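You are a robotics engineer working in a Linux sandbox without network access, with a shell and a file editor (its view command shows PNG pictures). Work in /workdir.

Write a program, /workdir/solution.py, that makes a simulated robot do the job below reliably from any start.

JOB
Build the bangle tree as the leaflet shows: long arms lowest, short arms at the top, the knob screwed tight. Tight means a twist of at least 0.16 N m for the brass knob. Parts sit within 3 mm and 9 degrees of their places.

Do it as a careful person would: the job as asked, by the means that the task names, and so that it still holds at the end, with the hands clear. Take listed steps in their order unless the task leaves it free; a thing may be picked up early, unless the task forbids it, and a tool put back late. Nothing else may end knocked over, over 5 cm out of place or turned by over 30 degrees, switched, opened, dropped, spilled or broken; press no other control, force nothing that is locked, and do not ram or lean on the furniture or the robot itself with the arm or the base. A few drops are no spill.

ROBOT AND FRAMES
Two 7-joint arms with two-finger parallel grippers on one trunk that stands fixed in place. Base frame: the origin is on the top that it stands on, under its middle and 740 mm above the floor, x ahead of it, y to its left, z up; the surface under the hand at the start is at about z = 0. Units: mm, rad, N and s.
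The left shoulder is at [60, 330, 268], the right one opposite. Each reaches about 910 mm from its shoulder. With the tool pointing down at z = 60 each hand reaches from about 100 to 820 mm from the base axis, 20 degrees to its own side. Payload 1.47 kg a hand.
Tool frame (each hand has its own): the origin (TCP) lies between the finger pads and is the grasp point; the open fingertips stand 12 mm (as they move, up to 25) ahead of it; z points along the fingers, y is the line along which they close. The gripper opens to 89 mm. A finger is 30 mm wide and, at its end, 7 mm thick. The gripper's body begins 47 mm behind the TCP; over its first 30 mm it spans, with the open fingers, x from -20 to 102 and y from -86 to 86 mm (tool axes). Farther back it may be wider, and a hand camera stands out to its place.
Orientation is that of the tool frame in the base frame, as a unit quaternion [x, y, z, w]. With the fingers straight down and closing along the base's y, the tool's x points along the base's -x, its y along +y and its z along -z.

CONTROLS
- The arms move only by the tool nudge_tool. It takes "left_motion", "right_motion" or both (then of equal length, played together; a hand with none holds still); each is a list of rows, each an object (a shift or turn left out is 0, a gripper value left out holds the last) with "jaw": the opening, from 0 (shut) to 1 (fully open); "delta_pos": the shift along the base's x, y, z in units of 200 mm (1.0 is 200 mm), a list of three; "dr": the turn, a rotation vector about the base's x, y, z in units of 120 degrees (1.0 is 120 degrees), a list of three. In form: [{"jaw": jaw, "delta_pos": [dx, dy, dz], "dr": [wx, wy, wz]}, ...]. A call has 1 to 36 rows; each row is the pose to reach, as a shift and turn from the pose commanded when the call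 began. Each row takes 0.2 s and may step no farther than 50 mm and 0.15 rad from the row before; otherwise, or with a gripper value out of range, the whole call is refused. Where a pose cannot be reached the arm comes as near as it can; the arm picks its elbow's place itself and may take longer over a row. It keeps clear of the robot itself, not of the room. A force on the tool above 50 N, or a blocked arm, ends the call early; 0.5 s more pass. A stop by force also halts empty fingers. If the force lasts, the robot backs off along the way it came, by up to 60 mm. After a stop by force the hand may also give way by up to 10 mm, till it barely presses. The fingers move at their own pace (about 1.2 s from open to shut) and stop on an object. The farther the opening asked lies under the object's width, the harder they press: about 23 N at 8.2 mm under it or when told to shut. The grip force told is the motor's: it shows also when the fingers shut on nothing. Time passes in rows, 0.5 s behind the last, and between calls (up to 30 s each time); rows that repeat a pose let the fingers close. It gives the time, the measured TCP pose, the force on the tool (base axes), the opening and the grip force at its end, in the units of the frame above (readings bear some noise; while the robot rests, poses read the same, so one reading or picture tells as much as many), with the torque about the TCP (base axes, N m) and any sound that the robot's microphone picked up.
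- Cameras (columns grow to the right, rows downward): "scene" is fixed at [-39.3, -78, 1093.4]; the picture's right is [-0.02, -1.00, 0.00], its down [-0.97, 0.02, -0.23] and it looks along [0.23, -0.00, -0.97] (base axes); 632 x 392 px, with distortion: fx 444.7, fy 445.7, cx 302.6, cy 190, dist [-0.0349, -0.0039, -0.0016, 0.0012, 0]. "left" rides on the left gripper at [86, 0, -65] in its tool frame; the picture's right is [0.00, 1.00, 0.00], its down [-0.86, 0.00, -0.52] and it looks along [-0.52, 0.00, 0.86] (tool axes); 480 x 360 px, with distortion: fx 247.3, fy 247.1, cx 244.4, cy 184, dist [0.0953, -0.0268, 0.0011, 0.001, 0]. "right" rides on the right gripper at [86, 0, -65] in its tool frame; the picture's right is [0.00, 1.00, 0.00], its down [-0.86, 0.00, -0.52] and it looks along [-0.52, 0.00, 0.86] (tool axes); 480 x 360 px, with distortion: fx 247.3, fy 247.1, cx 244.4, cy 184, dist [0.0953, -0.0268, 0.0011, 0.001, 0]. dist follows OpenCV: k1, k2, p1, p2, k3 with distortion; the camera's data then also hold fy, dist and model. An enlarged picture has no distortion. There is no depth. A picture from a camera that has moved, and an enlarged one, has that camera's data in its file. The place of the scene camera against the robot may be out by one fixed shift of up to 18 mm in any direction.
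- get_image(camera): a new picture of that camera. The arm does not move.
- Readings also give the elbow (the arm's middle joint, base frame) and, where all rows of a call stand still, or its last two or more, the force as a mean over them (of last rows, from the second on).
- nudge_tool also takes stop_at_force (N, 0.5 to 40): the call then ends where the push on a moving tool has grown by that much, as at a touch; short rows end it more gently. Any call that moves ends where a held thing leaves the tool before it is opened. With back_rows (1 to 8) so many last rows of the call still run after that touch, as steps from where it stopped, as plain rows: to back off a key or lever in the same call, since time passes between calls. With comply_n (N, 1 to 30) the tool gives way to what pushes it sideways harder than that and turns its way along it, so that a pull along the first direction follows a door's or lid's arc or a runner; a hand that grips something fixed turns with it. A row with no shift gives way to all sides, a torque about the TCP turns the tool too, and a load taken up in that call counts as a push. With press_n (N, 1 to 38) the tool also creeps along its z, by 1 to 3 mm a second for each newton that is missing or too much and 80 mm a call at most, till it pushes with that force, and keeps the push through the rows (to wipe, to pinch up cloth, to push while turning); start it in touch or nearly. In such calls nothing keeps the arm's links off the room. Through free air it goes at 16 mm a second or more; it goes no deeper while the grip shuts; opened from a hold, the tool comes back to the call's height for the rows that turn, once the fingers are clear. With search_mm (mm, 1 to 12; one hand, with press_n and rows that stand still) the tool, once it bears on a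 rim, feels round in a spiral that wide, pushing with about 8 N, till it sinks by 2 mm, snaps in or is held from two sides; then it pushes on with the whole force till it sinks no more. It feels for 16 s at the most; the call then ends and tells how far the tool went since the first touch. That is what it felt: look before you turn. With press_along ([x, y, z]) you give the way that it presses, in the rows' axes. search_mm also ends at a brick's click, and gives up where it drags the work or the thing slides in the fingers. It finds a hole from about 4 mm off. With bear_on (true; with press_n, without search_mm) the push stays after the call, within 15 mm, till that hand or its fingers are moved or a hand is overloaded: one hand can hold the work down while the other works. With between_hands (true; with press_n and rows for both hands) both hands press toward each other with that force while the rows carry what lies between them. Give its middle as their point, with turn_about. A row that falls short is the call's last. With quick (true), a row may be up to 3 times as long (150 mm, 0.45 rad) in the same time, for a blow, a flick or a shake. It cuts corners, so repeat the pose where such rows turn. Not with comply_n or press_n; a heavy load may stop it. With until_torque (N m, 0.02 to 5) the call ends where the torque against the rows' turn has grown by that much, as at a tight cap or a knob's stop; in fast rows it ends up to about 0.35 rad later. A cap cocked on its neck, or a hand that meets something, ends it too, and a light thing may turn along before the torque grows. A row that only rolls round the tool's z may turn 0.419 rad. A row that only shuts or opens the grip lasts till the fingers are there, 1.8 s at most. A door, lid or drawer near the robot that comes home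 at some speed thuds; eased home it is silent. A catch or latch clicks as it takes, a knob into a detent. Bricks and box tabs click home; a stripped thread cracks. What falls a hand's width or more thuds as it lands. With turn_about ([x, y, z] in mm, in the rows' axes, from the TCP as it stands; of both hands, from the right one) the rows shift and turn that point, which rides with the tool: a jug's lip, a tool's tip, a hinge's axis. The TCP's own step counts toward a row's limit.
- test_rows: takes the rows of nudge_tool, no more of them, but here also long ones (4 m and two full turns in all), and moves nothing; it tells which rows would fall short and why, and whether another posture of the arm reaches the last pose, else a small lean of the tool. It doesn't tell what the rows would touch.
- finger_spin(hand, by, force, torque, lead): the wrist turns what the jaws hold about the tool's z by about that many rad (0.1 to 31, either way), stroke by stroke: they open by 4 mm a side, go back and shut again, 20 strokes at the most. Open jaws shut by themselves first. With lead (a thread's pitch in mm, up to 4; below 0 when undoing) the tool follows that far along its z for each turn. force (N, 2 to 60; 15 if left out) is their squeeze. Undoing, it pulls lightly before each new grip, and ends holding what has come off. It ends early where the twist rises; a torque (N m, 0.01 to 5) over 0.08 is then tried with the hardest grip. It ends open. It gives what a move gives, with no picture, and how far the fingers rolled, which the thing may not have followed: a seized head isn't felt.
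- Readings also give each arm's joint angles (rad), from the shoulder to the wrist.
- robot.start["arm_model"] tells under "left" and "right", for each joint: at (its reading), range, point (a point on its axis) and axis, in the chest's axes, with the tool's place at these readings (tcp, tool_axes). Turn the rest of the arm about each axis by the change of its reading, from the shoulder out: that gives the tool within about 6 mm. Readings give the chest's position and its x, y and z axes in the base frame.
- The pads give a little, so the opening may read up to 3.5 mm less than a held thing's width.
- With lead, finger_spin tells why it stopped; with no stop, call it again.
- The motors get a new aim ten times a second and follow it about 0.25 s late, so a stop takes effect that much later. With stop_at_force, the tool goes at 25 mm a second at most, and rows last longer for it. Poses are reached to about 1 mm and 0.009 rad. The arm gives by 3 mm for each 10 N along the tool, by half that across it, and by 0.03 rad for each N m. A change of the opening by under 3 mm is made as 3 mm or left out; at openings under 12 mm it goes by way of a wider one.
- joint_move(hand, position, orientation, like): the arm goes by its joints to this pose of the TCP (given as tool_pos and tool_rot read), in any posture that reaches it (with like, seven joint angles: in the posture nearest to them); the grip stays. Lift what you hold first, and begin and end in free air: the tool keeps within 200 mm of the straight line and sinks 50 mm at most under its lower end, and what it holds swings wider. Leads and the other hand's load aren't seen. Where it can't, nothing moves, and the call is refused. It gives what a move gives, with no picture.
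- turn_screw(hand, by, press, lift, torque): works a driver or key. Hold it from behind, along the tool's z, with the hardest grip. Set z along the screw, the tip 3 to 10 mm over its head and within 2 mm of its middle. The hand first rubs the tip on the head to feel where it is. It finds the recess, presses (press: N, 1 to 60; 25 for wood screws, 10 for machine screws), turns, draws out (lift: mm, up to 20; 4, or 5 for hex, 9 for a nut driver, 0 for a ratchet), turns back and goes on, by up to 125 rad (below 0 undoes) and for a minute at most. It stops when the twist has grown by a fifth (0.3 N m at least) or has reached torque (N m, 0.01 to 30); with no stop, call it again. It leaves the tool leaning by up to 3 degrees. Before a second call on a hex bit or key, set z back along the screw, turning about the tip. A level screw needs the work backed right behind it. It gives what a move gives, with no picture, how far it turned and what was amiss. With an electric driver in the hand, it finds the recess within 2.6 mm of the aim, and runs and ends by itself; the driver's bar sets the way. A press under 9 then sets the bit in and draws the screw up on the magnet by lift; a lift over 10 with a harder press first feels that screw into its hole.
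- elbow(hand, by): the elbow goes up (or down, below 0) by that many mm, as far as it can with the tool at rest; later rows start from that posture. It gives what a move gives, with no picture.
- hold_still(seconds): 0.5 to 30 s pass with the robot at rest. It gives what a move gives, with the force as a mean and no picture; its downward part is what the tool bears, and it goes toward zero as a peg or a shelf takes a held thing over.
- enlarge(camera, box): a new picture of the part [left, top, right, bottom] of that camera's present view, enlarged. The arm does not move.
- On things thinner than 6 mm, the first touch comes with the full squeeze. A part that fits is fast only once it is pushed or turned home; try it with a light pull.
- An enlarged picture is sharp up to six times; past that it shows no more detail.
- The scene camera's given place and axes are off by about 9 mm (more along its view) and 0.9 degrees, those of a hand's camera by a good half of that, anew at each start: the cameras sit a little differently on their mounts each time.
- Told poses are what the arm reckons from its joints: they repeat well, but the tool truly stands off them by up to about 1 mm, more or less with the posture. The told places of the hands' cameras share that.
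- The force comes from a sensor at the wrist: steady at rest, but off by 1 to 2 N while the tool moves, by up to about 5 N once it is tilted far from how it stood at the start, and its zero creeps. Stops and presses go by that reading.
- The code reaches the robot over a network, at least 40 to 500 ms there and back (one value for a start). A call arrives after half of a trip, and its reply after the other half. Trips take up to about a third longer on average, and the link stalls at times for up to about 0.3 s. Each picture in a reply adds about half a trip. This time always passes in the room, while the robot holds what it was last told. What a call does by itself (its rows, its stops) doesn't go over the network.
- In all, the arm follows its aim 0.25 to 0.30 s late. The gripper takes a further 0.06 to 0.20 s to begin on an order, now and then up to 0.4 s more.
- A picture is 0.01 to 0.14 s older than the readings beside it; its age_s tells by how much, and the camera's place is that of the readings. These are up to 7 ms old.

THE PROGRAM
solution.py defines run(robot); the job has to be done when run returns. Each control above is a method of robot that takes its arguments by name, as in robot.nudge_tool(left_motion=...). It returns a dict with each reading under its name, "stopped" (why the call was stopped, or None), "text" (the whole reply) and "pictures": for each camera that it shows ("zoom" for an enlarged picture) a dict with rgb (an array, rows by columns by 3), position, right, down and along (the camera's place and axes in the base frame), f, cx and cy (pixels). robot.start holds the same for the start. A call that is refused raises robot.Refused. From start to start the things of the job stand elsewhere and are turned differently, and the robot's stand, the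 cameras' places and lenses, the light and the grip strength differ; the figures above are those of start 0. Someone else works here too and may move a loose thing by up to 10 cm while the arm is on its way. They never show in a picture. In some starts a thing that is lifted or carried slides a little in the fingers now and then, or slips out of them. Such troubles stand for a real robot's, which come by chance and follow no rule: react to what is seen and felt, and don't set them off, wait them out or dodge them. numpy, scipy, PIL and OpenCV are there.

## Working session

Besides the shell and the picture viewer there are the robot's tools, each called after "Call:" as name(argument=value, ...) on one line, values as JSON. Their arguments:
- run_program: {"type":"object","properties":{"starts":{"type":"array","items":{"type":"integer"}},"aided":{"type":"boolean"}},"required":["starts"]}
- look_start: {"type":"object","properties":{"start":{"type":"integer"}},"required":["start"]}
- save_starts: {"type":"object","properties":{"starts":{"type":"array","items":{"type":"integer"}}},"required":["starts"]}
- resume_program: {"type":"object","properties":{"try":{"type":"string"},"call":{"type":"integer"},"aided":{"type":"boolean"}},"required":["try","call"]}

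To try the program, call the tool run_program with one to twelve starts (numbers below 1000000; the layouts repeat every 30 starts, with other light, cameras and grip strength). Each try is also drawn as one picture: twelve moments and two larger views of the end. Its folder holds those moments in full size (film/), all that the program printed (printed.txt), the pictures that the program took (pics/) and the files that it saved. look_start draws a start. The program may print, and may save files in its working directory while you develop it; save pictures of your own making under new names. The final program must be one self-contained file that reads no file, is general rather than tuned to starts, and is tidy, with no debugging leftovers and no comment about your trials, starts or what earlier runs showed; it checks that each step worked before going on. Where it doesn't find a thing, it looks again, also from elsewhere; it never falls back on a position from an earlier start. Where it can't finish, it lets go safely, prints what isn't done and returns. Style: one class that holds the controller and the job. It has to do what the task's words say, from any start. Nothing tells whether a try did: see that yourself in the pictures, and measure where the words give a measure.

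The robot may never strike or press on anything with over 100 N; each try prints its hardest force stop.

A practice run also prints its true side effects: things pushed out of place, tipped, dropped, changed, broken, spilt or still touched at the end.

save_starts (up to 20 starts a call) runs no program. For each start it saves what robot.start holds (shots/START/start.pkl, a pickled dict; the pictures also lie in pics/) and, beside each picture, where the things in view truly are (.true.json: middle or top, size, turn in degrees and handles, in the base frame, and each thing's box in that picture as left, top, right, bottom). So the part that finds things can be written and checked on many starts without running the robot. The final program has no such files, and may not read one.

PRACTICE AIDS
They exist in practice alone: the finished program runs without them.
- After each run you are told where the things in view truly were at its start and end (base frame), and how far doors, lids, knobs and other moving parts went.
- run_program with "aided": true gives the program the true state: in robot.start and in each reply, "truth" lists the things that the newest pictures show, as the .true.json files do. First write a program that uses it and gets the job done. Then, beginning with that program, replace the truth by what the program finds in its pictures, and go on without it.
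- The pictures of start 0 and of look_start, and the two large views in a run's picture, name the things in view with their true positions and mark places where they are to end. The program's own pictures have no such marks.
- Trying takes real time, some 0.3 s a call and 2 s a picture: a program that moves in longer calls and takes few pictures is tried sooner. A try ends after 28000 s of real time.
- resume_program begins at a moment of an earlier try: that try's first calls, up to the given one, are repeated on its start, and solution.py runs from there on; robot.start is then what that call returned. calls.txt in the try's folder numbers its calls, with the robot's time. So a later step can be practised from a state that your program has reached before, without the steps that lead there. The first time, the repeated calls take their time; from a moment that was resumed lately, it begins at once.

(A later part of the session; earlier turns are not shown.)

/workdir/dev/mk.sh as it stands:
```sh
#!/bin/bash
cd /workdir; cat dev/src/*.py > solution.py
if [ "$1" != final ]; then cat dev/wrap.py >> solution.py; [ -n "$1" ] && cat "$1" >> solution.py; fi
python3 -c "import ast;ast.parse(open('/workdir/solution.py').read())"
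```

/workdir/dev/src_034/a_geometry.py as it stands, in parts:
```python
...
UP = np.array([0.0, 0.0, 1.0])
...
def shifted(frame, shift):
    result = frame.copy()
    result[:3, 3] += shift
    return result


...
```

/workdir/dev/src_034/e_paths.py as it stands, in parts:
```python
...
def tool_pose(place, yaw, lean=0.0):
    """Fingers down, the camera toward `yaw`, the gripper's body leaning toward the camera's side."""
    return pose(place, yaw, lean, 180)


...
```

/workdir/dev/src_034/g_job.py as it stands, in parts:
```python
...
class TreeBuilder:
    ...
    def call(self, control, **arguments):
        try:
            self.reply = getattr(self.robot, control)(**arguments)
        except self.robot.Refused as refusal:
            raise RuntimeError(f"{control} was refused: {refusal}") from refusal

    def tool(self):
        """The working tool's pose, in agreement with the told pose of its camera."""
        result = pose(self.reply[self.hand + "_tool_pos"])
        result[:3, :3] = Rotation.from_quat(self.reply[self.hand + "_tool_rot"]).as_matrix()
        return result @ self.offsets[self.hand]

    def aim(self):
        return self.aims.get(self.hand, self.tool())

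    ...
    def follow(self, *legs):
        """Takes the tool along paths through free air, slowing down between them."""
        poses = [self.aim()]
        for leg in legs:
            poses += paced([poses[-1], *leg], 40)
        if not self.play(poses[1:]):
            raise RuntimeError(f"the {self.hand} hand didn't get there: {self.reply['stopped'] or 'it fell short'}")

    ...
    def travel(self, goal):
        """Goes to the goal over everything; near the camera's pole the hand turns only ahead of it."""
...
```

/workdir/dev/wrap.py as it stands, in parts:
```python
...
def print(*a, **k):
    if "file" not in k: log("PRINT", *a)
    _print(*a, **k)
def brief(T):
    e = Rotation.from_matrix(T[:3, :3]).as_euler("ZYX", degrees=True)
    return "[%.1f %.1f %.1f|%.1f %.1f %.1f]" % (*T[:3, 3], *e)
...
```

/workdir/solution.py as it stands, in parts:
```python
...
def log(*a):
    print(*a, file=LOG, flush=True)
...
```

```bash
cd /workdir; grep -l "leant" runs/*/log.txt; echo; grep -H "leant" runs/0[23]*/log.txt | cut -c1-260 | head -30; echo; cat runs/034_start50/printed.txt | tail -20; sed -n 1,200p dev/src/e_paths.py
```

```text
runs/024_start4/log.txt
runs/027_start3/log.txt
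runs/028_start0/log.txt
runs/034_start50/log.txt

runs/024_start4/log.txt:    t912.7 l nudge 12 [367.3 -115.1 54.6|-84.3 -30.5 -178.9] F [ 0.6 -1.1 -0.4] o 8.1 j3 0.7 j7 -1.0 e 512 the left forearm leant on something, up to 56 N|hardest press of base, trunk or arm so far: 55 N|stops so far: 1|stopped in row 1
runs/027_start3/log.txt:    t348.9 r nudge 15 [223.6 -684.2 54.6|-117.7 -60.8 -179.7] F [ 1.2 -0.6 -0.5] o 7.2 j3 -1.1 j7 1.1 e 298 the right forearm leant on something, up to 34 N|stops so far: 1|stopped in row 14 (right hand): the arm was blocked (forearm on
runs/027_start3/log.txt:    t351.9 r nudge 11 [222.5 -683.4 269.7|-117.2 -60.7 179.4] F [ 1.1 -0.6 -0.4] o 7.2 j3 -1.8 j7 0.7 e 323 the right forearm leant on something, up to 14 N|stops so far: 1
runs/028_start0/log.txt:    t436.4 r nudge 23 [383.9 80.3 127.6|76.7 -61.3 178.2] F [ 0.   0.5 -1.5] M 0.00 o 29.5 j3 -2.2 j7 -0.5 e 477 the right wrist leant on something, up to 42 N|stops so far: 1|stopped in row 23 (right hand): the arm was blocked (hand on
runs/028_start0/log.txt:    t439.3 r nudge 9 [383.3 80.4 270.5|76.5 -61.4 178.3] F [ 0.1  0.3 -1.4] M 0.00 o 29.5 j3 -1.5 j7 -0.0 e 521 the right wrist leant on something, up to 13 N|stops so far: 1
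runs/034_start50/log.txt:    t377.5 r nudge 7 [479.2 -97.8 46.1|3.8 10.8 179.6] F [-0.7 -0.7  0.1] M 0.11 o 21.9 j3 1.5 j7 1.2 e 324 the right forearm leant on something, up to 58 N|hardest press of base, trunk or arm so far: 57 N|stops so far: 1|stopped in ro
runs/034_start50/log.txt:    t380.4 r nudge 11 [478.9 -98.2 269.8|3.7 11.0 179.7] F [ 0.1 -1.1 -0.3] M 0.01 o 21.9 j3 1.8 j7 1.1 e 412 the right forearm leant on something, up to 14 N|hardest press of base, trunk or arm so far: 57 N|stops so far: 1

Setback: the pale hub isn't where it was
Setback: the fingers met something at the long arm
Setback: the right hand didn't get there: stopped in row 10 (right hand): the held thing left the tool; the commanded pose is now the measured one
The tree is built and its knob is tight.
# ------------------------------------------------------------------ paths

BASES = {"left": np.array([60.0, 330.0]), "right": np.array([60.0, -330.0])}
SHOULDER_HEIGHT, ELBOW_HEIGHT, WRIST = 268.0, 550.0, (0.0, 0.0, -247.0)
CAMERA = pose((86.3, 0, -65.2)) @ pose(pitch=-31.1) @ pose(yaw=90)


def base_distance(places):
    """How far places on the table are from the nearer arm's base."""
    return np.min([norm(places - base, axis=-1) for base in BASES.values()], 0)


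def tool_pose(place, yaw, lean=0.0):
    """Fingers down, the camera toward `yaw`, the gripper's body leaning toward the camera's side."""
    return pose(place, yaw, lean, 180)


def tool_yaw(tool):
    return heading(tool[:3, 1]) + 90


def between(a, b, share):
    turn = Rotation.from_matrix(b[:3, :3] @ a[:3, :3].T).as_rotvec()
    result = from_vector(np.r_[0, 0, 0, turn * share]) @ a
    result[:3, 3] = a[:3, 3] + (b[:3, 3] - a[:3, 3]) * share
    return result


def gap(a, b):
    """The distance and the angle between two poses."""
    step = to_vector(inv(a) @ b)
    return norm(step[:3]), norm(step[3:])


def polar(base, tool):
    """Radius, bearing, height and the camera's direction against that bearing, about an arm's base."""
    offset = tool[:2, 3] - base
    return np.array([norm(offset), heading(offset), tool[2, 3], wrap(tool_yaw(tool) - heading(offset))])


def swing(base, a, b):
    """Poses from a to b that go round the arm's base and never turn the camera through the wrist's stop."""
    first, last = polar(base, a), polar(base, b)
    slants = [pose(yaw=-tool_yaw(tool)) @ shifted(tool, -tool[:3, 3]) for tool in (a, b)]
    count = int(max(abs(last - first) / (14, 800 / max(first[0], last[0]), np.inf, 7))) + 2
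    poses = []
    for share in np.arange(1, count + 1) / count:
        radius, bearing, height, twist = first + (last - first) * share
        place = carry(pose((*base, height), bearing), (radius, 0, 0))
        poses.append(pose(place, bearing + twist) @ between(*slants, share))
    return poses


def strain(hand, tool):
    """A rough measure of how awkward a pose is for an arm; 100 and more is out of the question."""
    wrist = carry(tool, WRIST) - (*BASES[hand], SHOULDER_HEIGHT)
    radius, bearing, _, twist = polar(BASES[hand], tool)
    twist = max(abs(twist), abs(wrap(tool_yaw(tool) - heading(wrist))))
    other = min(norm(carry(tool, point)[:2] - BASES[hand] * (1, -1)) for point in (WRIST, (0, 0, 0)))
    limits = ((norm(wrist[:2]), 320, 175), (radius, 240, 70), (norm(wrist), 560, 715), (twist, 40, 181),
              (abs(bearing), 75, 135), (other, 340, 200))
    shares = [max(0.0, (value - easy) / (limit - easy)) for value, easy, limit in limits]
    return sum(3 * share ** 2 + 100 * (share > 1) for share in shares)


def paced(poses, stride):
    """Poses for one row each along a path, easing in and out."""
    lengths = [max(far / stride, angle / 0.13, 1e-6) for far, angle in map(gap, poses[:-1], poses[1:])]
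    marks = np.r_[0, np.cumsum(lengths)]
    count = int(np.ceil(marks[-1])) + (2 if marks[-1] > 0.3 else 0)
    speeds = np.minimum(np.minimum(np.arange(count), np.arange(count)[::-1]) + 1, 3)
    places = np.interp(np.cumsum(speeds) / speeds.sum() * marks[-1], marks, np.arange(len(poses)))
    legs = np.minimum(places.astype(int), len(poses) - 2)
    return [between(poses[leg], poses[leg + 1], place - leg) for leg, place in zip(legs, places)]


def as_rows(start, poses):
    """The poses as shifts and turns from the start; the turns run on past half a circle."""
    rows, last = [], np.zeros(3)
    for goal in poses:
        turn = Rotation.from_matrix(goal[:3, :3] @ start[:3, :3].T).as_rotvec()
        last = min(turn, turn * (1 - 2 * np.pi / max(norm(turn), 1e-9)), key=lambda option: norm(option - last))
        shift = goal[:3, 3] - start[:3, 3]
        rows.append({"delta_pos": (shift / 200).tolist(), "dr": (last / np.radians(120)).tolist()})
    return rows
```

```bash
cd /workdir; grep -v "^      " runs/034_start50/log.txt | sed -n '/^STEP 1 pale/,/^STEP 2 long/p' | sed 's/ \+/ /g' | cut -c1-150 | head -90; python3 - <<'E'
import json,pickle
s=pickle.load(open('/workdir/shots/0/start.pkl','rb'))
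print(s['arm_model']['right'])
E
```

```text
STEP 1 pale hub t 270.3 call 176
 plan pale hub right fit cost 1.5 take [67.8 -618.8 28.2|-68.8 40.0 180.0] give [361.8 -469.7 84.2|-68.4 40.0 180.0]
 t273.2 r nudge 1 [383.1 -501.0 193.2|-60.1 8.0 -179.8] F [ 0. -1.4 0.2] M -0.15 o 72.4 j3 2.1 j7 0.8 e 548 
 t276.8 r nudge 14 [67.8 -618.3 83.1|-68.9 40.1 -179.8] F [ 0.4 -1.4 -0.4] M -0.17 o 72.4 j3 1.2 j7 0.2 e 511 
PRINT Setback: the pale hub isn't where it was
 t281.9 r nudge 11 [67.7 -618.7 270.1|-68.9 40.1 -179.8] F [ 0.7 -0.9 -0.5] M -0.14 o 72.4 j3 1.8 j7 0.2 e 537 
 t283.6 r nudge 1 [67.6 -618.6 270.0|-68.9 40.1 -179.8] F [ 0.7 -0.9 -0.5] M -0.14 o 14.0 j3 1.8 j7 0.2 e 537 
 t287.4 r nudge 14 [350.0 -416.7 238.4|-80.1 -31.0 -179.8] F [-0.4 -0.9 -0.4] M -0.05 o 14.0 j3 2.6 j7 2.0 e 507 
 t290.4 r nudge 3 [350.0 -418.1 259.2|-80.1 -31.0 -180.0] F [-0.2 -0.8 -0.6] M -0.03 o 14.0 j3 2.7 j7 2.0 e 504 
 t297.2 r nudge 15 [80.0 -687.5 231.9|-79.7 -4.9 179.7] F [ 0.3 -0.9 -0.1] M -0.11 o 14.0 j3 2.2 j7 0.9 e 290 
 t304.4 r nudge 16 [106.0 -603.5 239.1|-160.0 -31.2 180.0] F [ 0. -0.7 -0.1] M -0.02 o 14.0 j3 2.3 j7 2.6 e 398 
 not in reach r 1 [8.7 -671.7 104.9|-140.0 8.0 -180.0] right hand would fall short: row 1 (row 1: joint 1, 2 at its end (1 is at the shoulder); short 
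 t310.1 r nudge 14 [16.4 -677.2 103.9|-120.3 8.1 -179.8] F [-0.3 -1.1 0.1] M -0.13 o 14.0 j3 2.0 j7 1.4 e 166 
STEP 1 - t 311.2 call 214
 site [357.5 -458.2 0.0|21.7 0.0 0.0] from [357.5 -458.2 0.0|21.7 0.0 0.0]
STEP 1 pale hub t 311.2 call 214
 plan pale hub right fit cost 1.6 take [34.7 -665.5 28.2|-65.3 40.0 180.0] give [365.4 -468.8 84.2|-53.3 40.0 180.0]
 t319.5 r nudge 1 [16.2 -676.3 104.8|-120.3 8.2 180.0] F [ 0.1 -1. -0.1] M -0.10 o 71.6 j3 2.0 j7 1.4 e 166 
 t322.9 r nudge 13 [36.0 -666.7 83.0|-65.3 40.2 180.0] F [ 0.8 -0.9 -0.6] M -0.16 o 71.6 j3 1.7 j7 0.7 e 246 
 t326.3 r nudge 3 [33.9 -665.1 62.8|-65.1 39.9 180.0] F [ 0.5 -0.9 -0.5] M -0.13 o 71.6 j3 1.7 j7 0.6 e 239 
 t328.4 r nudge 7 [33.6 -665.5 28.5|-65.1 39.8 179.9] F [ 0.5 -0.8 -0.6] M -0.14 o 71.6 j3 1.6 j7 0.6 e 225 
 t330.4 r nudge 1 [33.8 -665.6 28.4|-65.1 39.8 179.9] F [ 0.2 -1.2 0.1] M -0.14 o 58.1 j3 1.6 j7 0.6 e 225 
 t335.1 r nudge 19 [365.5 -469.0 236.3|-53.2 39.7 -180.0] F [ 0. -1.3 -1.1] M -0.15 o 58.1 j3 1.9 j7 1.4 e 332 
 t336.7 r nudge 4 [409.7 -436.2 237.4|-53.1 39.7 179.9] F [ 0.1 -1.3 -0.8] M -0.13 o 58.1 j3 1.9 j7 1.4 e 339 
 t339.8 r nudge 5 [320.6 -501.9 237.1|-53.5 40.1 -179.9] F [ 0.7 -1.2 -1. ] M -0.19 o 58.1 j3 1.9 j7 1.3 e 323 
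 t342.8 r nudge 4 [365.2 -467.8 233.4|-54.0 39.7 179.8] F [ 0.5 -1.1 -0.8] M -0.17 o 58.1 j3 1.9 j7 1.4 e 329 
 t343.7 r nudge 1 [365.2 -467.6 228.5|-53.9 39.7 179.8] F [ 0.1 -1. -0.8] M -0.12 o 58.1 j3 1.9 j7 1.4 e 328 
 t348.6 r nudge 21 [365.5 -467.7 203.6|-54.0 39.7 179.8] F [ 0.7 -1. -0.8] M -0.16 o 58.1 j3 1.8 j7 1.4 e 319 
 t353.8 r nudge 22 [365.5 -467.3 94.3|-54.0 39.7 179.8] F [ 0.2 -1.1 -0.9] M -0.13 o 58.1 j3 1.6 j7 1.3 e 272 
 t357.8 r nudge 17 [365.6 -467.8 84.2|-53.8 39.8 -179.9] F [-0.3 -0.7 -0.2] M -0.11 o 58.1 j3 1.6 j7 1.3 e 265 stopped in row 17 (right hand): the for
 t359.0 r nudge 1 [365.6 -467.8 84.1|-53.8 39.8 -179.9] F [-0.1 -1.4 -0.5] M -0.14 o 67.2 j3 1.6 j7 1.3 e 265 
 t360.4 r nudge 3 [365.5 -467.8 113.8|-53.7 39.8 180.0] F [ 0.3 -1.3 -0.8] M -0.18 o 67.2 j3 1.7 j7 1.3 e 281 
 t363.5 r nudge 11 [382.4 -501.3 213.7|-60.1 8.0 -180.0] F [-0.2 -1. -0.6] M -0.10 o 67.2 j3 2.0 j7 1.4 e 348 
STEP 2 long arm t 364.6 call 256
{'at': [1.30114, -0.74979, -0.71332, 2.13401, -0.46286, 1.61478, -2.42828], 'range': [[-3.05433, 3.05433], [-2.02458, 2.05949], [-3.05433, 3.05433], [-0.05236, 3.15905], [-3.05433, 3.05433], [-1.65806, 3.10669], [-3.05433, 3.05433]], 'point': [[60.0, -330.0, 0.0], [60.0, -330.0, 0.0], [6.8, -522.5, 214.5], [47.7, -503.6, 241.5], [326.5, -307.6, 326.2], [326.5, -307.6, 326.2], [384.0, -257.8, 229.3]], 'axis': [[0.0, 0.0, 1.0], [-0.9639, 0.2664, 0.0], [-0.1815, -0.6568, 0.7319], [-0.6014, 0.663, 0.4459], [0.7548, 0.6544, 0.045], [-0.6551, 0.7556, -0.0002], [0.0009, 0.0005, -1.0]], 'slides': [False, False, False, False, False, False, False], 'tcp': [384.1, -257.7, 79.5], 'tool_axes': [[-1.0, -0.001, -0.0009], [-0.001, 1.0, 0.0005], [0.0009, 0.0005, -1.0]]}
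```

```bash
cd /workdir; cat > dev/elb.py <<'E'
import re,sys,glob,numpy as np
from scipy.spatial.transform import Rotation
def ideal(h,p,e):
    R=Rotation.from_euler('ZYX',e,degrees=True).as_matrix(); S=np.array([60,330 if h=='l' else -330,267.])
    W=np.array(p)+R@[0,0,-247]; d=W-S; z=R[:,2]; u=d-z*(d@z); W=W-76*u/np.linalg.norm(u); d=W-S; L=np.linalg.norm(d)
    a,b=297.7,351.2; c=np.clip((a*a+L*L-b*b)/(2*a*L),-1,1); el=np.arcsin(d[2]/L)
    return 267+a*np.sin(el+np.arccos(c))
for f in sorted(sum([glob.glob(f'/workdir/runs/{r}_*/log.txt') for r in sys.argv[1:]],[])):
    D=[]
    for l in open(f):
        m=re.match(r'\s+t([\d.]+) (\w) \w+ \d+ \[(\S+) (\S+) (\S+)\|(\S+) (\S+) (\S+)\].* j3 (\S+) j7 \S+ e (\d+)',l)
        if m:
            g=m.groups(); D.append((float(g[0]),ideal(g[1],[*map(float,g[2:5])],[*map(float,g[5:8])])-float(g[9]),float(g[8]),float(g[9])))
    D=np.array(D); i=D[:,1].argmax()
    print(f.split('/')[3],len(D),'deficit med %.0f p90 %.0f max %.0f (t %.0f j3 %.1f)'%(np.median(D[:,1]),np.percentile(D[:,1],90),D[i,1],D[i,0],D[i,2]),'min e %.0f'%D[:,3].min(),'n>40:',(D[:,1]>40).sum(),'n>100:',(D[:,1]>100).sum(),'|j3| max %.1f'%abs(D[:,2]).max())
E
python3 dev/elb.py 031 034; grep -rn "elbow" dev/src/*.py; grep -l '"elbow"\|elbow(' runs/*/solution.py | head; grep -n "def forearm_skin" -A16 dev/src/*.py
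```

```text
031_start10 473 deficit med 40 p90 104 max 317 (t 1324 j3 1.6) min e 248 n>40: 237 n>100: 54 |j3| max 2.3
031_start17 378 deficit med 32 p90 102 max 146 (t 144 j3 1.4) min e 360 n>40: 144 n>100: 41 |j3| max 2.7
031_start20 490 deficit med 1 p90 99 max 251 (t 245 j3 2.1) min e 294 n>40: 75 n>100: 49 |j3| max 2.5
031_start21 386 deficit med 9 p90 48 max 139 (t 218 j3 1.6) min e 423 n>40: 58 n>100: 5 |j3| max 2.5
031_start22 386 deficit med 50 p90 153 max 265 (t 562 j3 1.6) min e 288 n>40: 224 n>100: 97 |j3| max 2.6
031_start23 461 deficit med 22 p90 68 max 266 (t 1576 j3 1.1) min e 291 n>40: 118 n>100: 14 |j3| max 2.4
031_start24 389 deficit med 2 p90 36 max 210 (t 1062 j3 -1.7) min e 353 n>40: 37 n>100: 10 |j3| max 2.4
031_start25 440 deficit med 37 p90 83 max 262 (t 1591 j3 2.1) min e 291 n>40: 200 n>100: 22 |j3| max 2.4
031_start26 395 deficit med 34 p90 70 max 143 (t 851 j3 1.4) min e 403 n>40: 160 n>100: 6 |j3| max 2.5
031_start27 434 deficit med -0 p90 5 max 140 (t 1630 j3 1.0) min e 399 n>40: 10 n>100: 3 |j3| max 1.2
031_start28 408 deficit med 24 p90 80 max 140 (t 1473 j3 1.9) min e 379 n>40: 112 n>100: 10 |j3| max 2.6
031_start9 438 deficit med 13 p90 102 max 234 (t 386 j3 1.0) min e 315 n>40: 114 n>100: 44 |j3| max 2.5
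034_start33 403 deficit med -0 p90 23 max 120 (t 82 j3 0.9) min e 419 n>40: 21 n>100: 1 |j3| max 1.3
034_start34 397 deficit med 8 p90 38 max 163 (t 398 j3 1.6) min e 397 n>40: 37 n>100: 5 |j3| max 2.7
034_start36 392 deficit med 29 p90 120 max 202 (t 1295 j3 1.6) min e 357 n>40: 137 n>100: 42 |j3| max 2.7
034_start37 486 deficit med 1 p90 49 max 262 (t 1425 j3 -1.1) min e 299 n>40: 62 n>100: 21 |j3| max 2.0
034_start38 383 deficit med 6 p90 85 max 212 (t 990 j3 -1.6) min e 352 n>40: 72 n>100: 27 |j3| max 2.6
034_start39 398 deficit med 4 p90 105 max 244 (t 966 j3 -1.2) min e 306 n>40: 125 n>100: 58 |j3| max 2.0
034_start42 384 deficit med 31 p90 111 max 215 (t 1021 j3 1.5) min e 350 n>40: 141 n>100: 44 |j3| max 2.6
034_start43 408 deficit med 44 p90 120 max 185 (t 820 j3 1.9) min e 362 n>40: 214 n>100: 68 |j3| max 2.9
034_start46 406 deficit med 12 p90 63 max 229 (t 1191 j3 1.1) min e 324 n>40: 97 n>100: 15 |j3| max 2.4
034_start49 413 deficit med 1 p90 22 max 207 (t 1425 j3 0.9) min e 329 n>40: 8 n>100: 3 |j3| max 2.1
034_start50 447 deficit med 7 p90 192 max 398 (t 320 j3 2.0) min e 166 n>40: 124 n>100: 75 |j3| max 2.7
034_start59 411 deficit med 30 p90 228 max 306 (t 1259 j3 -1.5) min e 256 n>40: 178 n>100: 106 |j3| max 2.3
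dev/src/f_room.py:111:    """Points on the underside of the forearm's end, which stands off the tool's axis on the side of the elbow.
dev/src/g_job.py:270:        """Takes the working arm to its own side, elbow up."""
dev/src/f_room.py:110:def forearm_skin(hand, tool):
dev/src/f_room.py-111-    """Points on the underside of the forearm's end, which stands off the tool's axis on the side of the elbow.
dev/src/f_room.py-112-
dev/src/f_room.py-113-    Those over the arm's own base are left out, as the robot keeps clear of itself.
dev/src/f_room.py-114-    """
dev/src/f_room.py-115-    wrist = carry(tool, WRIST)
dev/src/f_room.py-116-    back = np.r_[BASES[hand], ELBOW_HEIGHT] - wrist
dev/src/f_room.py-117-    turn = heading(back @ tool[:3, :3])
dev/src/f_room.py-118-    centres = [carry(tool @ pose(WRIST, turn + more), (76, 0, 0)) for more in (0, -30, 30)]
dev/src/f_room.py-119-    centres += [centres[0] + length * back / norm(back) for length in (70, 140)]
dev/src/f_room.py-120-    if tool[2, 2] > -0.82:
dev/src/f_room.py-121-        centres.append(carry(tool @ pose(WRIST, heading(-tool[2, :3])), (76, 0, 0)))
dev/src/f_room.py-122-    points = np.vstack([HALF_BALL + centre for centre in centres])
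dev/src/f_room.py-123-    return points[norm(points[:, :2] - BASES[hand], axis=1) > 72]
dev/src/f_room.py-124-
dev/src/f_room.py-125-
dev/src/f_room.py-126-@lru_cache(None)
```

View /workdir/runs/034_start50/film.png

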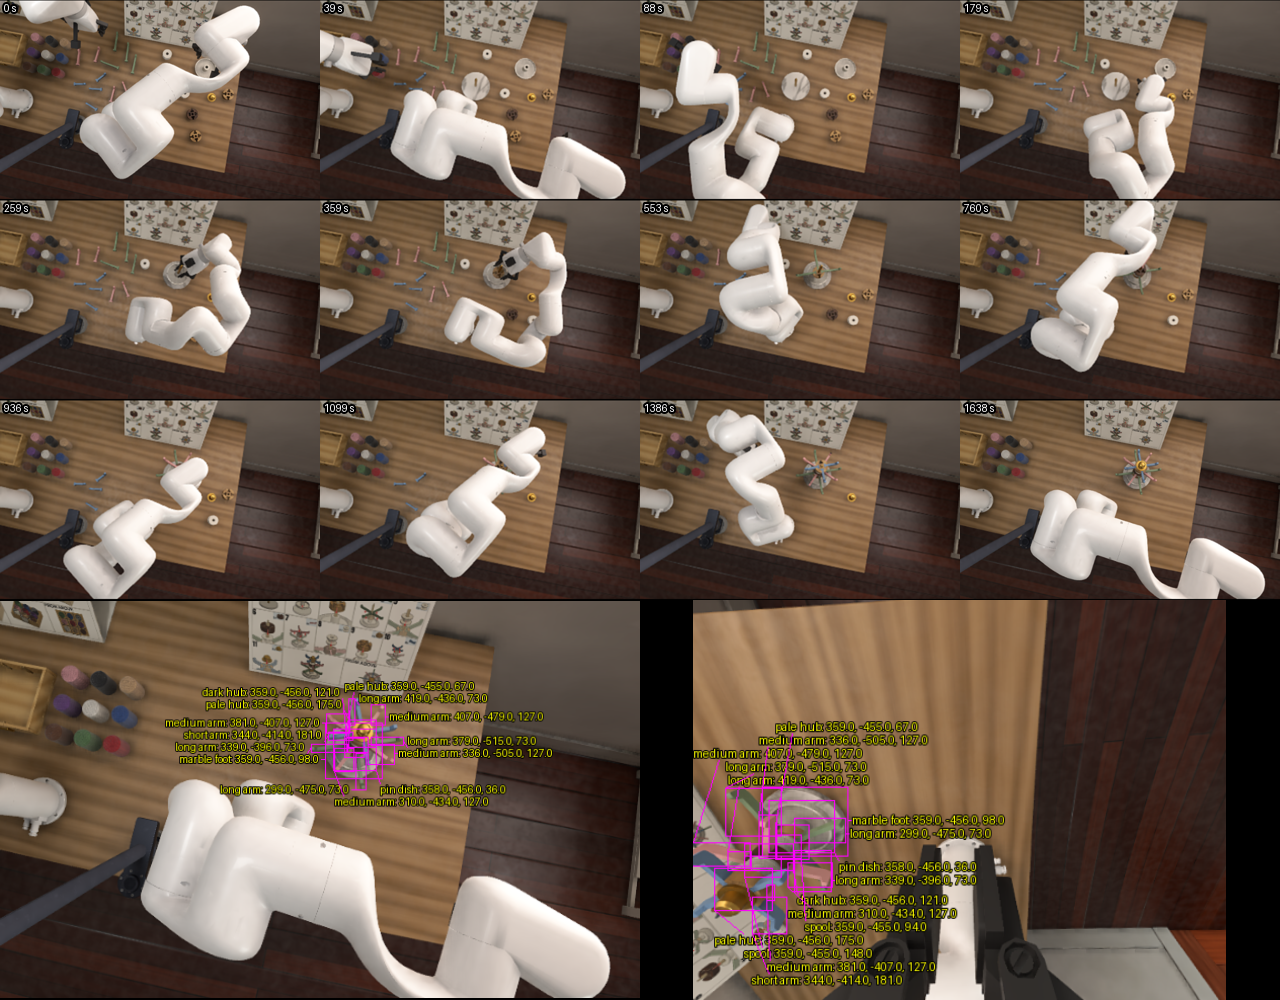

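```bash
cd /workdir; cat > dev/job_elbow.py <<'E'
RESUME=("034_start50",256)
def J(d,tag):
    r=d.reply; log("   J",tag,np.array(r["right_joint angles"]),r["right_elbow"],brief(d.tool()),"t",r["time_s"])
def up(d,by=400):
    d.call("elbow",hand="right",by=by); J(d,"elbow %d"%by); log(d.reply["text"][:200].replace("\n"," | "), d.reply["stopped"])
def JOB(d):
    J(d,"begin"); up(d,100); up(d,400); up(d,400)
    d.follow([shifted(d.aim(),1e-3*UP)]); J(d,"null move")
    for p in [((474,-100,200),3,12),((350,-417,260),-80,-31),((80,-687,232),-80,-5),((106,-603,239),-160,-31),((16,-677,200),-120,8),((365,-469,260),-53,40),((461,-132,239),60,-31),((343,-92,200),80,12),((383,-515,260),-68,12),((120,-99,240),-120,-31),((68,-618,200),-68,40),((350,-417,260),-80,-31)]:
        d.travel(tool_pose(*p)); J(d,"travel"); up(d)
E
dev/mk.sh dev/job_elbow.py
```

```text
(no output)
```

Call:
resume_program(try="034_start50", call=256)

```text
start 50: the program ran to its end; ended at 446 s after 45 calls; force stops 0; side effects: none; picture: runs/035_start50/film.png
truly, at the start (base frame, mm): marble foot middle [278.0, -358.0, 98.0], turned -109.0 degrees; pin dish middle [424.0, -598.0, 20.0], turned 78.0 degrees; pale hub middle [310.0, -738.0, 11.0], turned -85.0 degrees; long arm middle [371.0, -222.0, 14.0], turned 1.0 degrees; long arm middle [428.0, -172.0, 14.0], turned 6.0 degrees; long arm middle [474.0, -99.0, 14.0], turned 4.0 degrees; long arm middle [342.0, -94.0, 14.0], turned 81.0 degrees; spool middle [269.0, -513.0, 16.0], turned 70.0 degrees; dark hub middle [172.0, -572.0, 11.0], turned -71.0 degrees; medium arm middle [383.0, -16.0, 14.0], turned -2.0 degrees; medium arm middle [348.0, 81.0, 14.0], turned 7.0 degrees; medium arm middle [230.0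, -206.0, 14.0], turned 33.0 degrees; medium arm middle [191.0, -146.0, 14.0], turned -2.0 degrees; spool middle [456.0, -384.0, 16.0], turned 52.0 degrees; pale hub middle [65.0, -608.0, 11.0], turned -159.0 degrees; short arm middle [267.0, -66.0, 14.0], turned -41.0 degrees
truly, at the end (base frame, mm): marble foot middle [359.0, -458.0, 98.0], turned -68.0 degrees; pin dish middle [359.0, -457.0, 36.0], turned 114.0 degrees; pale hub middle [310.0, -738.0, 11.0], turned -85.0 degrees; long arm middle [371.0, -222.0, 14.0], turned 1.0 degrees; long arm middle [428.0, -172.0, 14.0], turned 6.0 degrees; long arm middle [474.0, -99.0, 14.0], turned 4.0 degrees; long arm middle [342.0, -94.0, 14.0], turned 81.0 degrees; spool middle [161.0, -680.0, 16.0], turned 67.0 degrees; dark hub middle [172.0, -572.0, 11.0], turned -71.0 degrees; medium arm middle [383.0, -16.0, 14.0], turned -2.0 degrees; medium arm middle [348.0, 81.0, 14.0], turned 7.0 degrees; medium arm middle [230.0, -206.0, 14.0], turned 33.0 degrees; medium arm middle [191.0, -146.0, 14.0], turned -2.0 degrees; spool middle [382.0, -279.0, 16.0], turned 143.0 degrees; pale hub middle [359.0, -458.0, 67.0], turned -159.0 degrees; short arm middle [267.0, -66.0, 14.0], turned -41.0 degrees
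```

```bash
cd /workdir; grep -v "^    t" runs/035_start50/log.txt | cut -c1-190; grep "elbow 0" runs/035_start50/log.txt | head -4 | cut -c1-300
```

```text
   J begin [-1.94  1.38  2.02  2.21 -0.99  1.82  1.45] [0.9, -611.1, 348.0] [382.7 -501.8 213.8|-60.2 8.1 180.0] t 364.6
   J elbow 100 [-2.13  1.    1.96  2.25 -0.77  1.52  1.24] [-25.0, -555.2, 443.9] [383.0 -502.2 213.5|-60.1 8.0 179.9] t 366.0
time_s: 366.0 | left_tool_pos: [31.7, 658.7, 399.7] | left_tool_rot: [0.676, 0.737, -0.001, -0.001] | left_contact_force: [0.4, -0.3, 0.4] | left_moment: [0.05, 0.05, 0.01] | left_opening: 1
   J elbow 400 [-2.96  0.3   2.48  2.31 -0.11  1.19  0.65] [18.9, -370.0, 559.9] [382.9 -501.6 213.6|-60.0 8.0 -180.0] t 367.8
time_s: 367.8 | left_tool_pos: [31.7, 658.8, 399.7] | left_tool_rot: [0.676, 0.737, -0.001, -0.001] | left_contact_force: [0.3, -0.1, 0.3] | left_moment: [0.02, 0.03, 0.0] | left_opening: 13
   J elbow 400 [-2.96  0.3   2.48  2.31 -0.12  1.19  0.65] [18.0, -371.1, 560.0] [382.9 -501.8 214.1|-60.1 8.0 -179.8] t 368.7
time_s: 368.7 | left_tool_pos: [31.7, 658.8, 399.7] | left_tool_rot: [0.676, 0.737, -0.001, -0.001] | left_contact_force: [0.4, -0.3, 0.4] | left_moment: [0.05, 0.05, 0.0] | left_opening: 13
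   J null move [-2.96  0.3   2.48  2.31 -0.12  1.19  0.65] [18.0, -371.1, 560.0] [382.9 -501.8 214.0|-60.1 7.9 -179.9] t 369.6
   J travel [-2.15 -0.22  2.57  1.87  0.2   1.28  0.29] [142.0, -255.9, 544.1] [474.7 -100.8 199.4|3.3 11.8 179.9] t 373.5
   J elbow 400 [-2.15 -0.22  2.57  1.87  0.2   1.28  0.29] [142.2, -255.9, 544.9] [474.7 -101.1 199.5|3.2 11.8 179.9] t 374.4
time_s: 374.4 | left_tool_pos: [31.7, 658.8, 399.7] | left_tool_rot: [0.676, 0.737, -0.001, -0.001] | left_contact_force: [0.2, -0.3, 0.4] | left_moment: [0.05, 0.02, 0.01] | left_opening: 1
   J travel [-2.44  0.8   2.69  2.6  -0.85  1.48  1.95] [-61.1, -461.0, 506.1] [349.7 -416.0 259.4|-79.9 -31.0 -180.0] t 378.6
   J elbow 400 [-2.81  0.72  2.95  2.63 -0.7   1.31  1.8 ] [-83.0, -390.0, 521.9] [349.6 -415.9 259.3|-79.9 -31.0 179.9] t 379.9
time_s: 379.9 | left_tool_pos: [31.7, 658.8, 399.7] | left_tool_rot: [0.676, 0.737, -0.001, -0.001] | left_contact_force: [0.4, -0.2, 0.2] | left_moment: [0.04, 0.05, 0.01] | left_opening: 1
   J travel [-2.95  1.57  2.2   2.35 -1.17  1.94  0.88] [-220.0, -428.0, 298.1] [79.2 -686.5 232.4|-80.1 -4.8 -179.7] t 383.6
   J elbow 400 [-3.05  1.43  2.15  2.37 -1.1   1.79  0.82] [-221.2, -399.2, 339.0] [79.6 -686.6 232.2|-80.1 -4.7 -179.8] t 384.7
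time_s: 384.7 | left_tool_pos: [31.7, 658.7, 399.7] | left_tool_rot: [0.676, 0.737, -0.001, -0.001] | left_contact_force: [0.2, -0.2, 0.4] | left_moment: [0.04, 0.02, 0.0] | left_opening: 13
   J travel [-2.77  1.21  2.29  2.52 -1.04  2.13  2.63] [-170.0, -462.0, 403.1] [107.7 -603.1 238.6|-160.2 -30.9 179.8] t 388.7
   J elbow 400 [-3.05  0.97  2.38  2.55 -0.94  1.86  2.46] [-155.1, -386.9, 466.0] [107.5 -603.0 238.5|-160.2 -30.9 179.8] t 389.9
time_s: 389.9 | left_tool_pos: [31.7, 658.7, 399.7] | left_tool_rot: [0.676, 0.737, -0.001, -0.001] | left_contact_force: [0.1, -0.1, 0.4] | left_moment: [0.02, 0.0, 0.01] | left_opening: 13
   J travel [-2.97  1.77  2.17  2.24 -1.18  2.17  1.47] [-221.1, -424.0, 239.0] [15.9 -676.4 199.8|-119.9 7.8 -179.7] t 393.1
   J elbow 400 [-3.06  1.62  2.1   2.26 -1.11  2.03  1.41] [-228.9, -399.0, 278.9] [16.1 -676.4 199.9|-119.9 7.8 -179.9] t 394.2
time_s: 394.2 | left_tool_pos: [31.7, 658.7, 399.7] | left_tool_rot: [0.676, 0.737, -0.001, -0.001] | left_contact_force: [0.2, -0.1, 0.6] | left_moment: [0.02, 0.01, 0.0] | left_opening: 13
   J travel [-1.75  1.31  1.89  1.84 -0.53  2.05  1.35] [57.8, -613.0, 359.0] [365.0 -469.9 260.5|-53.3 40.2 179.6] t 398.0
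   J elbow 400 [-1.71  0.19  1.19  1.9   0.12  1.81  0.45] [98.1, -410.0, 551.8] [364.7 -469.8 260.2|-53.3 40.2 179.7] t 399.9
time_s: 399.9 | left_tool_pos: [31.7, 658.8, 399.7] | left_tool_rot: [0.676, 0.737, -0.001, -0.001] | left_contact_force: [0.4, -0.5, 0.5] | left_moment: [0.06, 0.04, 0.02] | left_opening: 1
   J travel [-0.55 -0.48  0.81  2.45  1.01  0.88 -1.41] [-9.0, -243.2, 544.0] [461.6 -133.3 239.3|60.1 -31.1 179.7] t 405.1
   J elbow 400 [-0.11 -0.36  0.43  2.48  0.81  0.71 -1.27] [4.0, -301.1, 558.9] [461.4 -133.3 238.2|60.1 -31.1 179.7] t 406.4
time_s: 406.4 | left_tool_pos: [31.7, 658.8, 399.7] | left_tool_rot: [0.676, 0.737, -0.001, -0.001] | left_contact_force: [0.1, -0.3, 0.3] | left_moment: [0.04, 0.0, 0.01] | left_opening: 13
   J travel [-0.14 -0.26  0.86  2.29  0.07  1.19 -0.74] [23.1, -284.0, 560.0] [343.6 -91.4 200.0|79.7 12.0 179.9] t 409.4
   J elbow 400 [ 0.4  -0.18  0.36  2.29 -0.07  1.19 -0.62] [49.0, -315.0, 565.0] [343.8 -91.5 200.1|79.7 12.0 179.9] t 410.8
time_s: 410.8 | left_tool_pos: [31.7, 658.8, 399.7] | left_tool_rot: [0.676, 0.737, -0.001, -0.001] | left_contact_force: [0.2, -0.1, 0.5] | left_moment: [0.01, 0.02, 0.01] | left_opening: 1
   J travel [-0.33 -0.22 -0.25  2.15  0.07  1.37  0.6 ] [43.0, -338.0, 564.8] [381.4 -515.2 260.4|-67.7 12.2 -179.8] t 416.4
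   J elbow 400 [-0.33 -0.22 -0.25  2.15  0.07  1.37  0.6 ] [43.0, -338.0, 564.8] [381.6 -514.9 260.4|-67.7 12.0 -179.9] t 417.4
time_s: 417.4 | left_tool_pos: [31.7, 658.8, 399.7] | left_tool_rot: [0.676, 0.737, -0.001, -0.001] | left_contact_force: [0.1, -0.3, 0.5] | left_moment: [0.04, -0.01, 0.01] | left_opening: 
   J travel [ 1.39 -0.34 -0.15  2.33  0.06  1.67 -2.94] [59.1, -378.0, 562.0] [119.7 -98.5 239.8|-120.1 -30.9 -179.7] t 428.3
   J elbow 400 [ 1.39 -0.34 -0.15  2.33  0.06  1.67 -2.94] [59.0, -379.1, 562.0] [119.8 -98.5 239.7|-120.1 -30.9 -179.7] t 429.3
time_s: 429.3 | left_tool_pos: [31.7, 658.8, 399.7] | left_tool_rot: [0.676, 0.737, -0.001, -0.001] | left_contact_force: [0.0, -0.2, 0.3] | left_moment: [0.02, -0.02, 0.0] | left_opening: 1
   J travel [-0.68  0.   -0.73  2.16 -0.15  1.67 -0.19] [68.0, -382.1, 561.1] [67.9 -617.8 199.9|-68.2 40.1 179.7] t 440.2
   J elbow 400 [-0.68 -0.   -0.73  2.16 -0.15  1.67 -0.19] [68.0, -382.1, 561.1] [68.1 -617.8 200.0|-68.0 40.0 179.7] t 441.2
time_s: 441.2 | left_tool_pos: [31.7, 658.8, 399.7] | left_tool_rot: [0.676, 0.737, -0.001, -0.001] | left_contact_force: [0.0, 0.0, 0.5] | left_moment: [-0.02, -0.02, 0.0] | left_opening: 1
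   J travel [-0.48 -0.82  0.47  2.68 -0.21  1.07  1.36] [-90.0, -223.9, 503.0] [349.7 -415.8 259.5|-80.1 -31.1 -180.0] t 444.8
   J elbow 400 [-0.2  -0.74  0.24  2.66 -0.41  1.13  1.55] [-93.9, -285.9, 518.9] [349.5 -416.2 259.4|-80.1 -31.1 -179.9] t 445.9
time_s: 445.9 | left_tool_pos: [31.7, 658.8, 399.7] | left_tool_rot: [0.676, 0.737, -0.001, -0.001] | left_contact_force: [0.3, -0.1, 0.3] | left_moment: [0.01, 0.02, 0.0] | left_opening: 13
wall 80 cpu 2 {'elbow': [15, 17.6], 'test_rows': [15, 5.5], 'nudge_tool': [15, 56.0]}
    t366.0 r elbow 0 [383.0 -502.2 213.5|-60.1 8.0 179.9] F [ 0.  -1.1 -0.3] M -0.14 o 67.2 j3 2.0 j7 1.2 e 444 
    t367.8 r elbow 0 [382.9 -501.6 213.6|-60.0 8.0 -180.0] F [-0.1 -0.7  0. ] M -0.07 o 67.2 j3 2.5 j7 0.7 e 560 right hand out of reach, approached as far as the arm can: row 1
    t368.7 r elbow 0 [382.9 -501.8 214.1|-60.1 8.0 -179.8] F [-0.2 -0.9  0.1] M -0.09 o 67.2 j3 2.5 j7 0.7 e 560 right hand out of reach, approached as far as the arm can: row 1
    t374.4 r elbow 0 [474.7 -101.1 199.5|3.2 11.8 179.9] F [ 0.  -1.1 -0.2] M 0.01 o 67.2 j3 2.6 j7 0.3 e 545 right hand out of reach, approached as far as the arm can: row 1
```

```bash
cd /workdir; cat > dev/elb2.py <<'E'
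import re,sys,glob,numpy as np
exec(open('/workdir/dev/elb.py').read().split("for f in")[0])
R=[]
for f in sorted(sum([glob.glob(f'/workdir/runs/{r}_*/log.txt') for r in sys.argv[1:]],[])):
    last={}
    for l in open(f):
        m=re.match(r'\s+t([\d.]+) (\w) (\w+) \d+ \[(\S+) (\S+) (\S+)\|(\S+) (\S+) (\S+)\].* j3 (\S+) j7 \S+ e (\d+)',l)
        if m:
            g=m.groups(); p=np.array([*map(float,g[3:6])]); cur=(ideal(g[1],p,[*map(float,g[6:9])])-float(g[10]),float(g[9]),float(g[10]),p,g[6:9])
            a=last.get(g[1]); last[g[1]]=cur
            if a and g[2]=='nudge' and np.linalg.norm(a[3]-p)>80: R.append((a[0],abs(a[1]),cur[0],abs(cur[1]),cur[2],f.split('/')[3],g[0],a[3],a[4],p,g[6:9]))
A=np.array([r[:5] for r in R])
for lo,hi in ((0,.3),(.3,.6),(.6,.9),(.9,1.2),(1.2,1.6),(1.6,2.2),(2.2,4)):
    k=(A[:,0]<25)&(A[:,1]>=lo)&(A[:,1]<hi)
    if k.any(): print(lo,hi,k.sum(),'end deficit p50 %.0f p90 %.0f max %.0f'%(*np.percentile(A[k,2],[50,90,100]),),'min e %.0f'%A[k,4].min(),'end j3 p90 %.1f max %.1f'%(*np.percentile(A[k,3],[90,100]),))
for r in sorted([r for r in R if r[0]<25 and r[1]<1.2],key=lambda r:r[4])[:12]: print(np.round(r[:5],1),*r[5:])
E
python3 dev/elb2.py 031 034 032 033 030 029
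```

```text
0 0.3 619 end deficit p50 1 p90 99 max 232 min e 320 end j3 p90 1.1 max 2.0
0.3 0.6 529 end deficit p50 2 p90 20 max 179 min e 372 end j3 p90 0.8 max 2.3
0.6 0.9 459 end deficit p50 7 p90 54 max 125 min e 385 end j3 p90 1.1 max 2.2
0.9 1.2 292 end deficit p50 12 p90 35 max 191 min e 321 end j3 p90 1.5 max 2.3
1.2 1.6 145 end deficit p50 18 p90 42 max 172 min e 368 end j3 p90 2.0 max 2.7
1.6 2.2 126 end deficit p50 17 p90 48 max 262 min e 291 end j3 p90 2.2 max 2.6
2.2 4 115 end deficit p50 13 p90 52 max 264 min e 290 end j3 p90 2.5 max 2.7
[ -0.4   0.  232.3   1.  320. ] 031_start23 1564.5 [  31.4 -658.4  400.4] ('-94.9', '0.1', '-180.0') [ 267.2 -105.7  259.3] ('-40.3', '-31.0', '-179.9')
[ 14.6   1.  190.6   2.2 321. ] 031_start22 536.5 [ 437.9 -241.4   31.3] ('38.7', '-30.0', '-179.8') [ 291.4 -509.4  240.6] ('17.2', '-29.4', '179.9')
[  1.    0.9 184.4   0.9 321. ] 031_start9 802.5 [ 417.9 -540.    31.4] ('3.1', '-30.0', '-179.9') [ 281.5 -148.   239.2] ('-14.4', '-29.7', '-179.9')
[ -1.1   0.  208.3   1.  328. ] 034_start46 1180.8 [  31.7 -659.2  400.6] ('-94.9', '0.2', '-179.7') [ 321.1 -125.3  259.5] ('-19.9', '-31.0', '-179.9')
[ -0.7   0.  206.7   1.  329. ] 034_start46 480.6 [  33.  -657.5  400.6] ('-95.0', '0.1', '-179.9') [ 320.5 -126.7  259. ] ('-20.0', '-30.9', '-179.9')
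[ -1.    0.  214.2   1.  331. ] 031_start25 792.6 [  29.6 -659.2  400.8] ('-94.9', '0.2', '179.9') [309.1 -98.7 259.6] ('-20.0', '-30.8', '179.7')
[ 22.3   0.9  24.4   0.8 361. ] 029_start1 468.1 [475.2 174.3 170.2] ('-3.0', '11.2', '179.8') [423.6 228.4  84.7] ('1.6', '12.0', '-179.8')
[ 12.1   0.4 178.5   1.1 372. ] 031_start9 420.9 [ 352.4 -203.8  259.2] ('99.5', '-31.0', '-179.4') [ 390.6 -502.   239.5] ('-79.9', '-31.0', '-179.9')
[  2.4   0.  179.4   1.3 377. ] 029_start15 152.2 [ 295.1 -262.9  259.9] ('119.9', '-31.1', '-180.0') [ 122.  -195.1   81.8] ('23.8', '32.1', '179.8')
[1.700e+00 2.000e-01 1.695e+02 1.000e+00 3.800e+02] 029_start19 1646.8 [ 318.4 -510.5  269.7] ('-14.3', '-0.3', '-180.0') [ 349.2 -292.8  239.8] ('-80.0', '-31.0', '179.9')
[  1.1   0.7   8.    0.5 385. ] 029_start11 1226.8 [ 307.3 -106.7  269.6] ('-99.8', '8.0', '179.8') [ 327.  -308.    85.2] ('-59.9', '0.0', '-180.0')
[ -0.6   0.   69.6   0.9 393. ] 034_start59 1023.3 [ 30.4 658.1 400.2] ('94.9', '0.0', '-179.8') [177.7 235.1  84.7] ('28.1', '12.1', '180.0')
```

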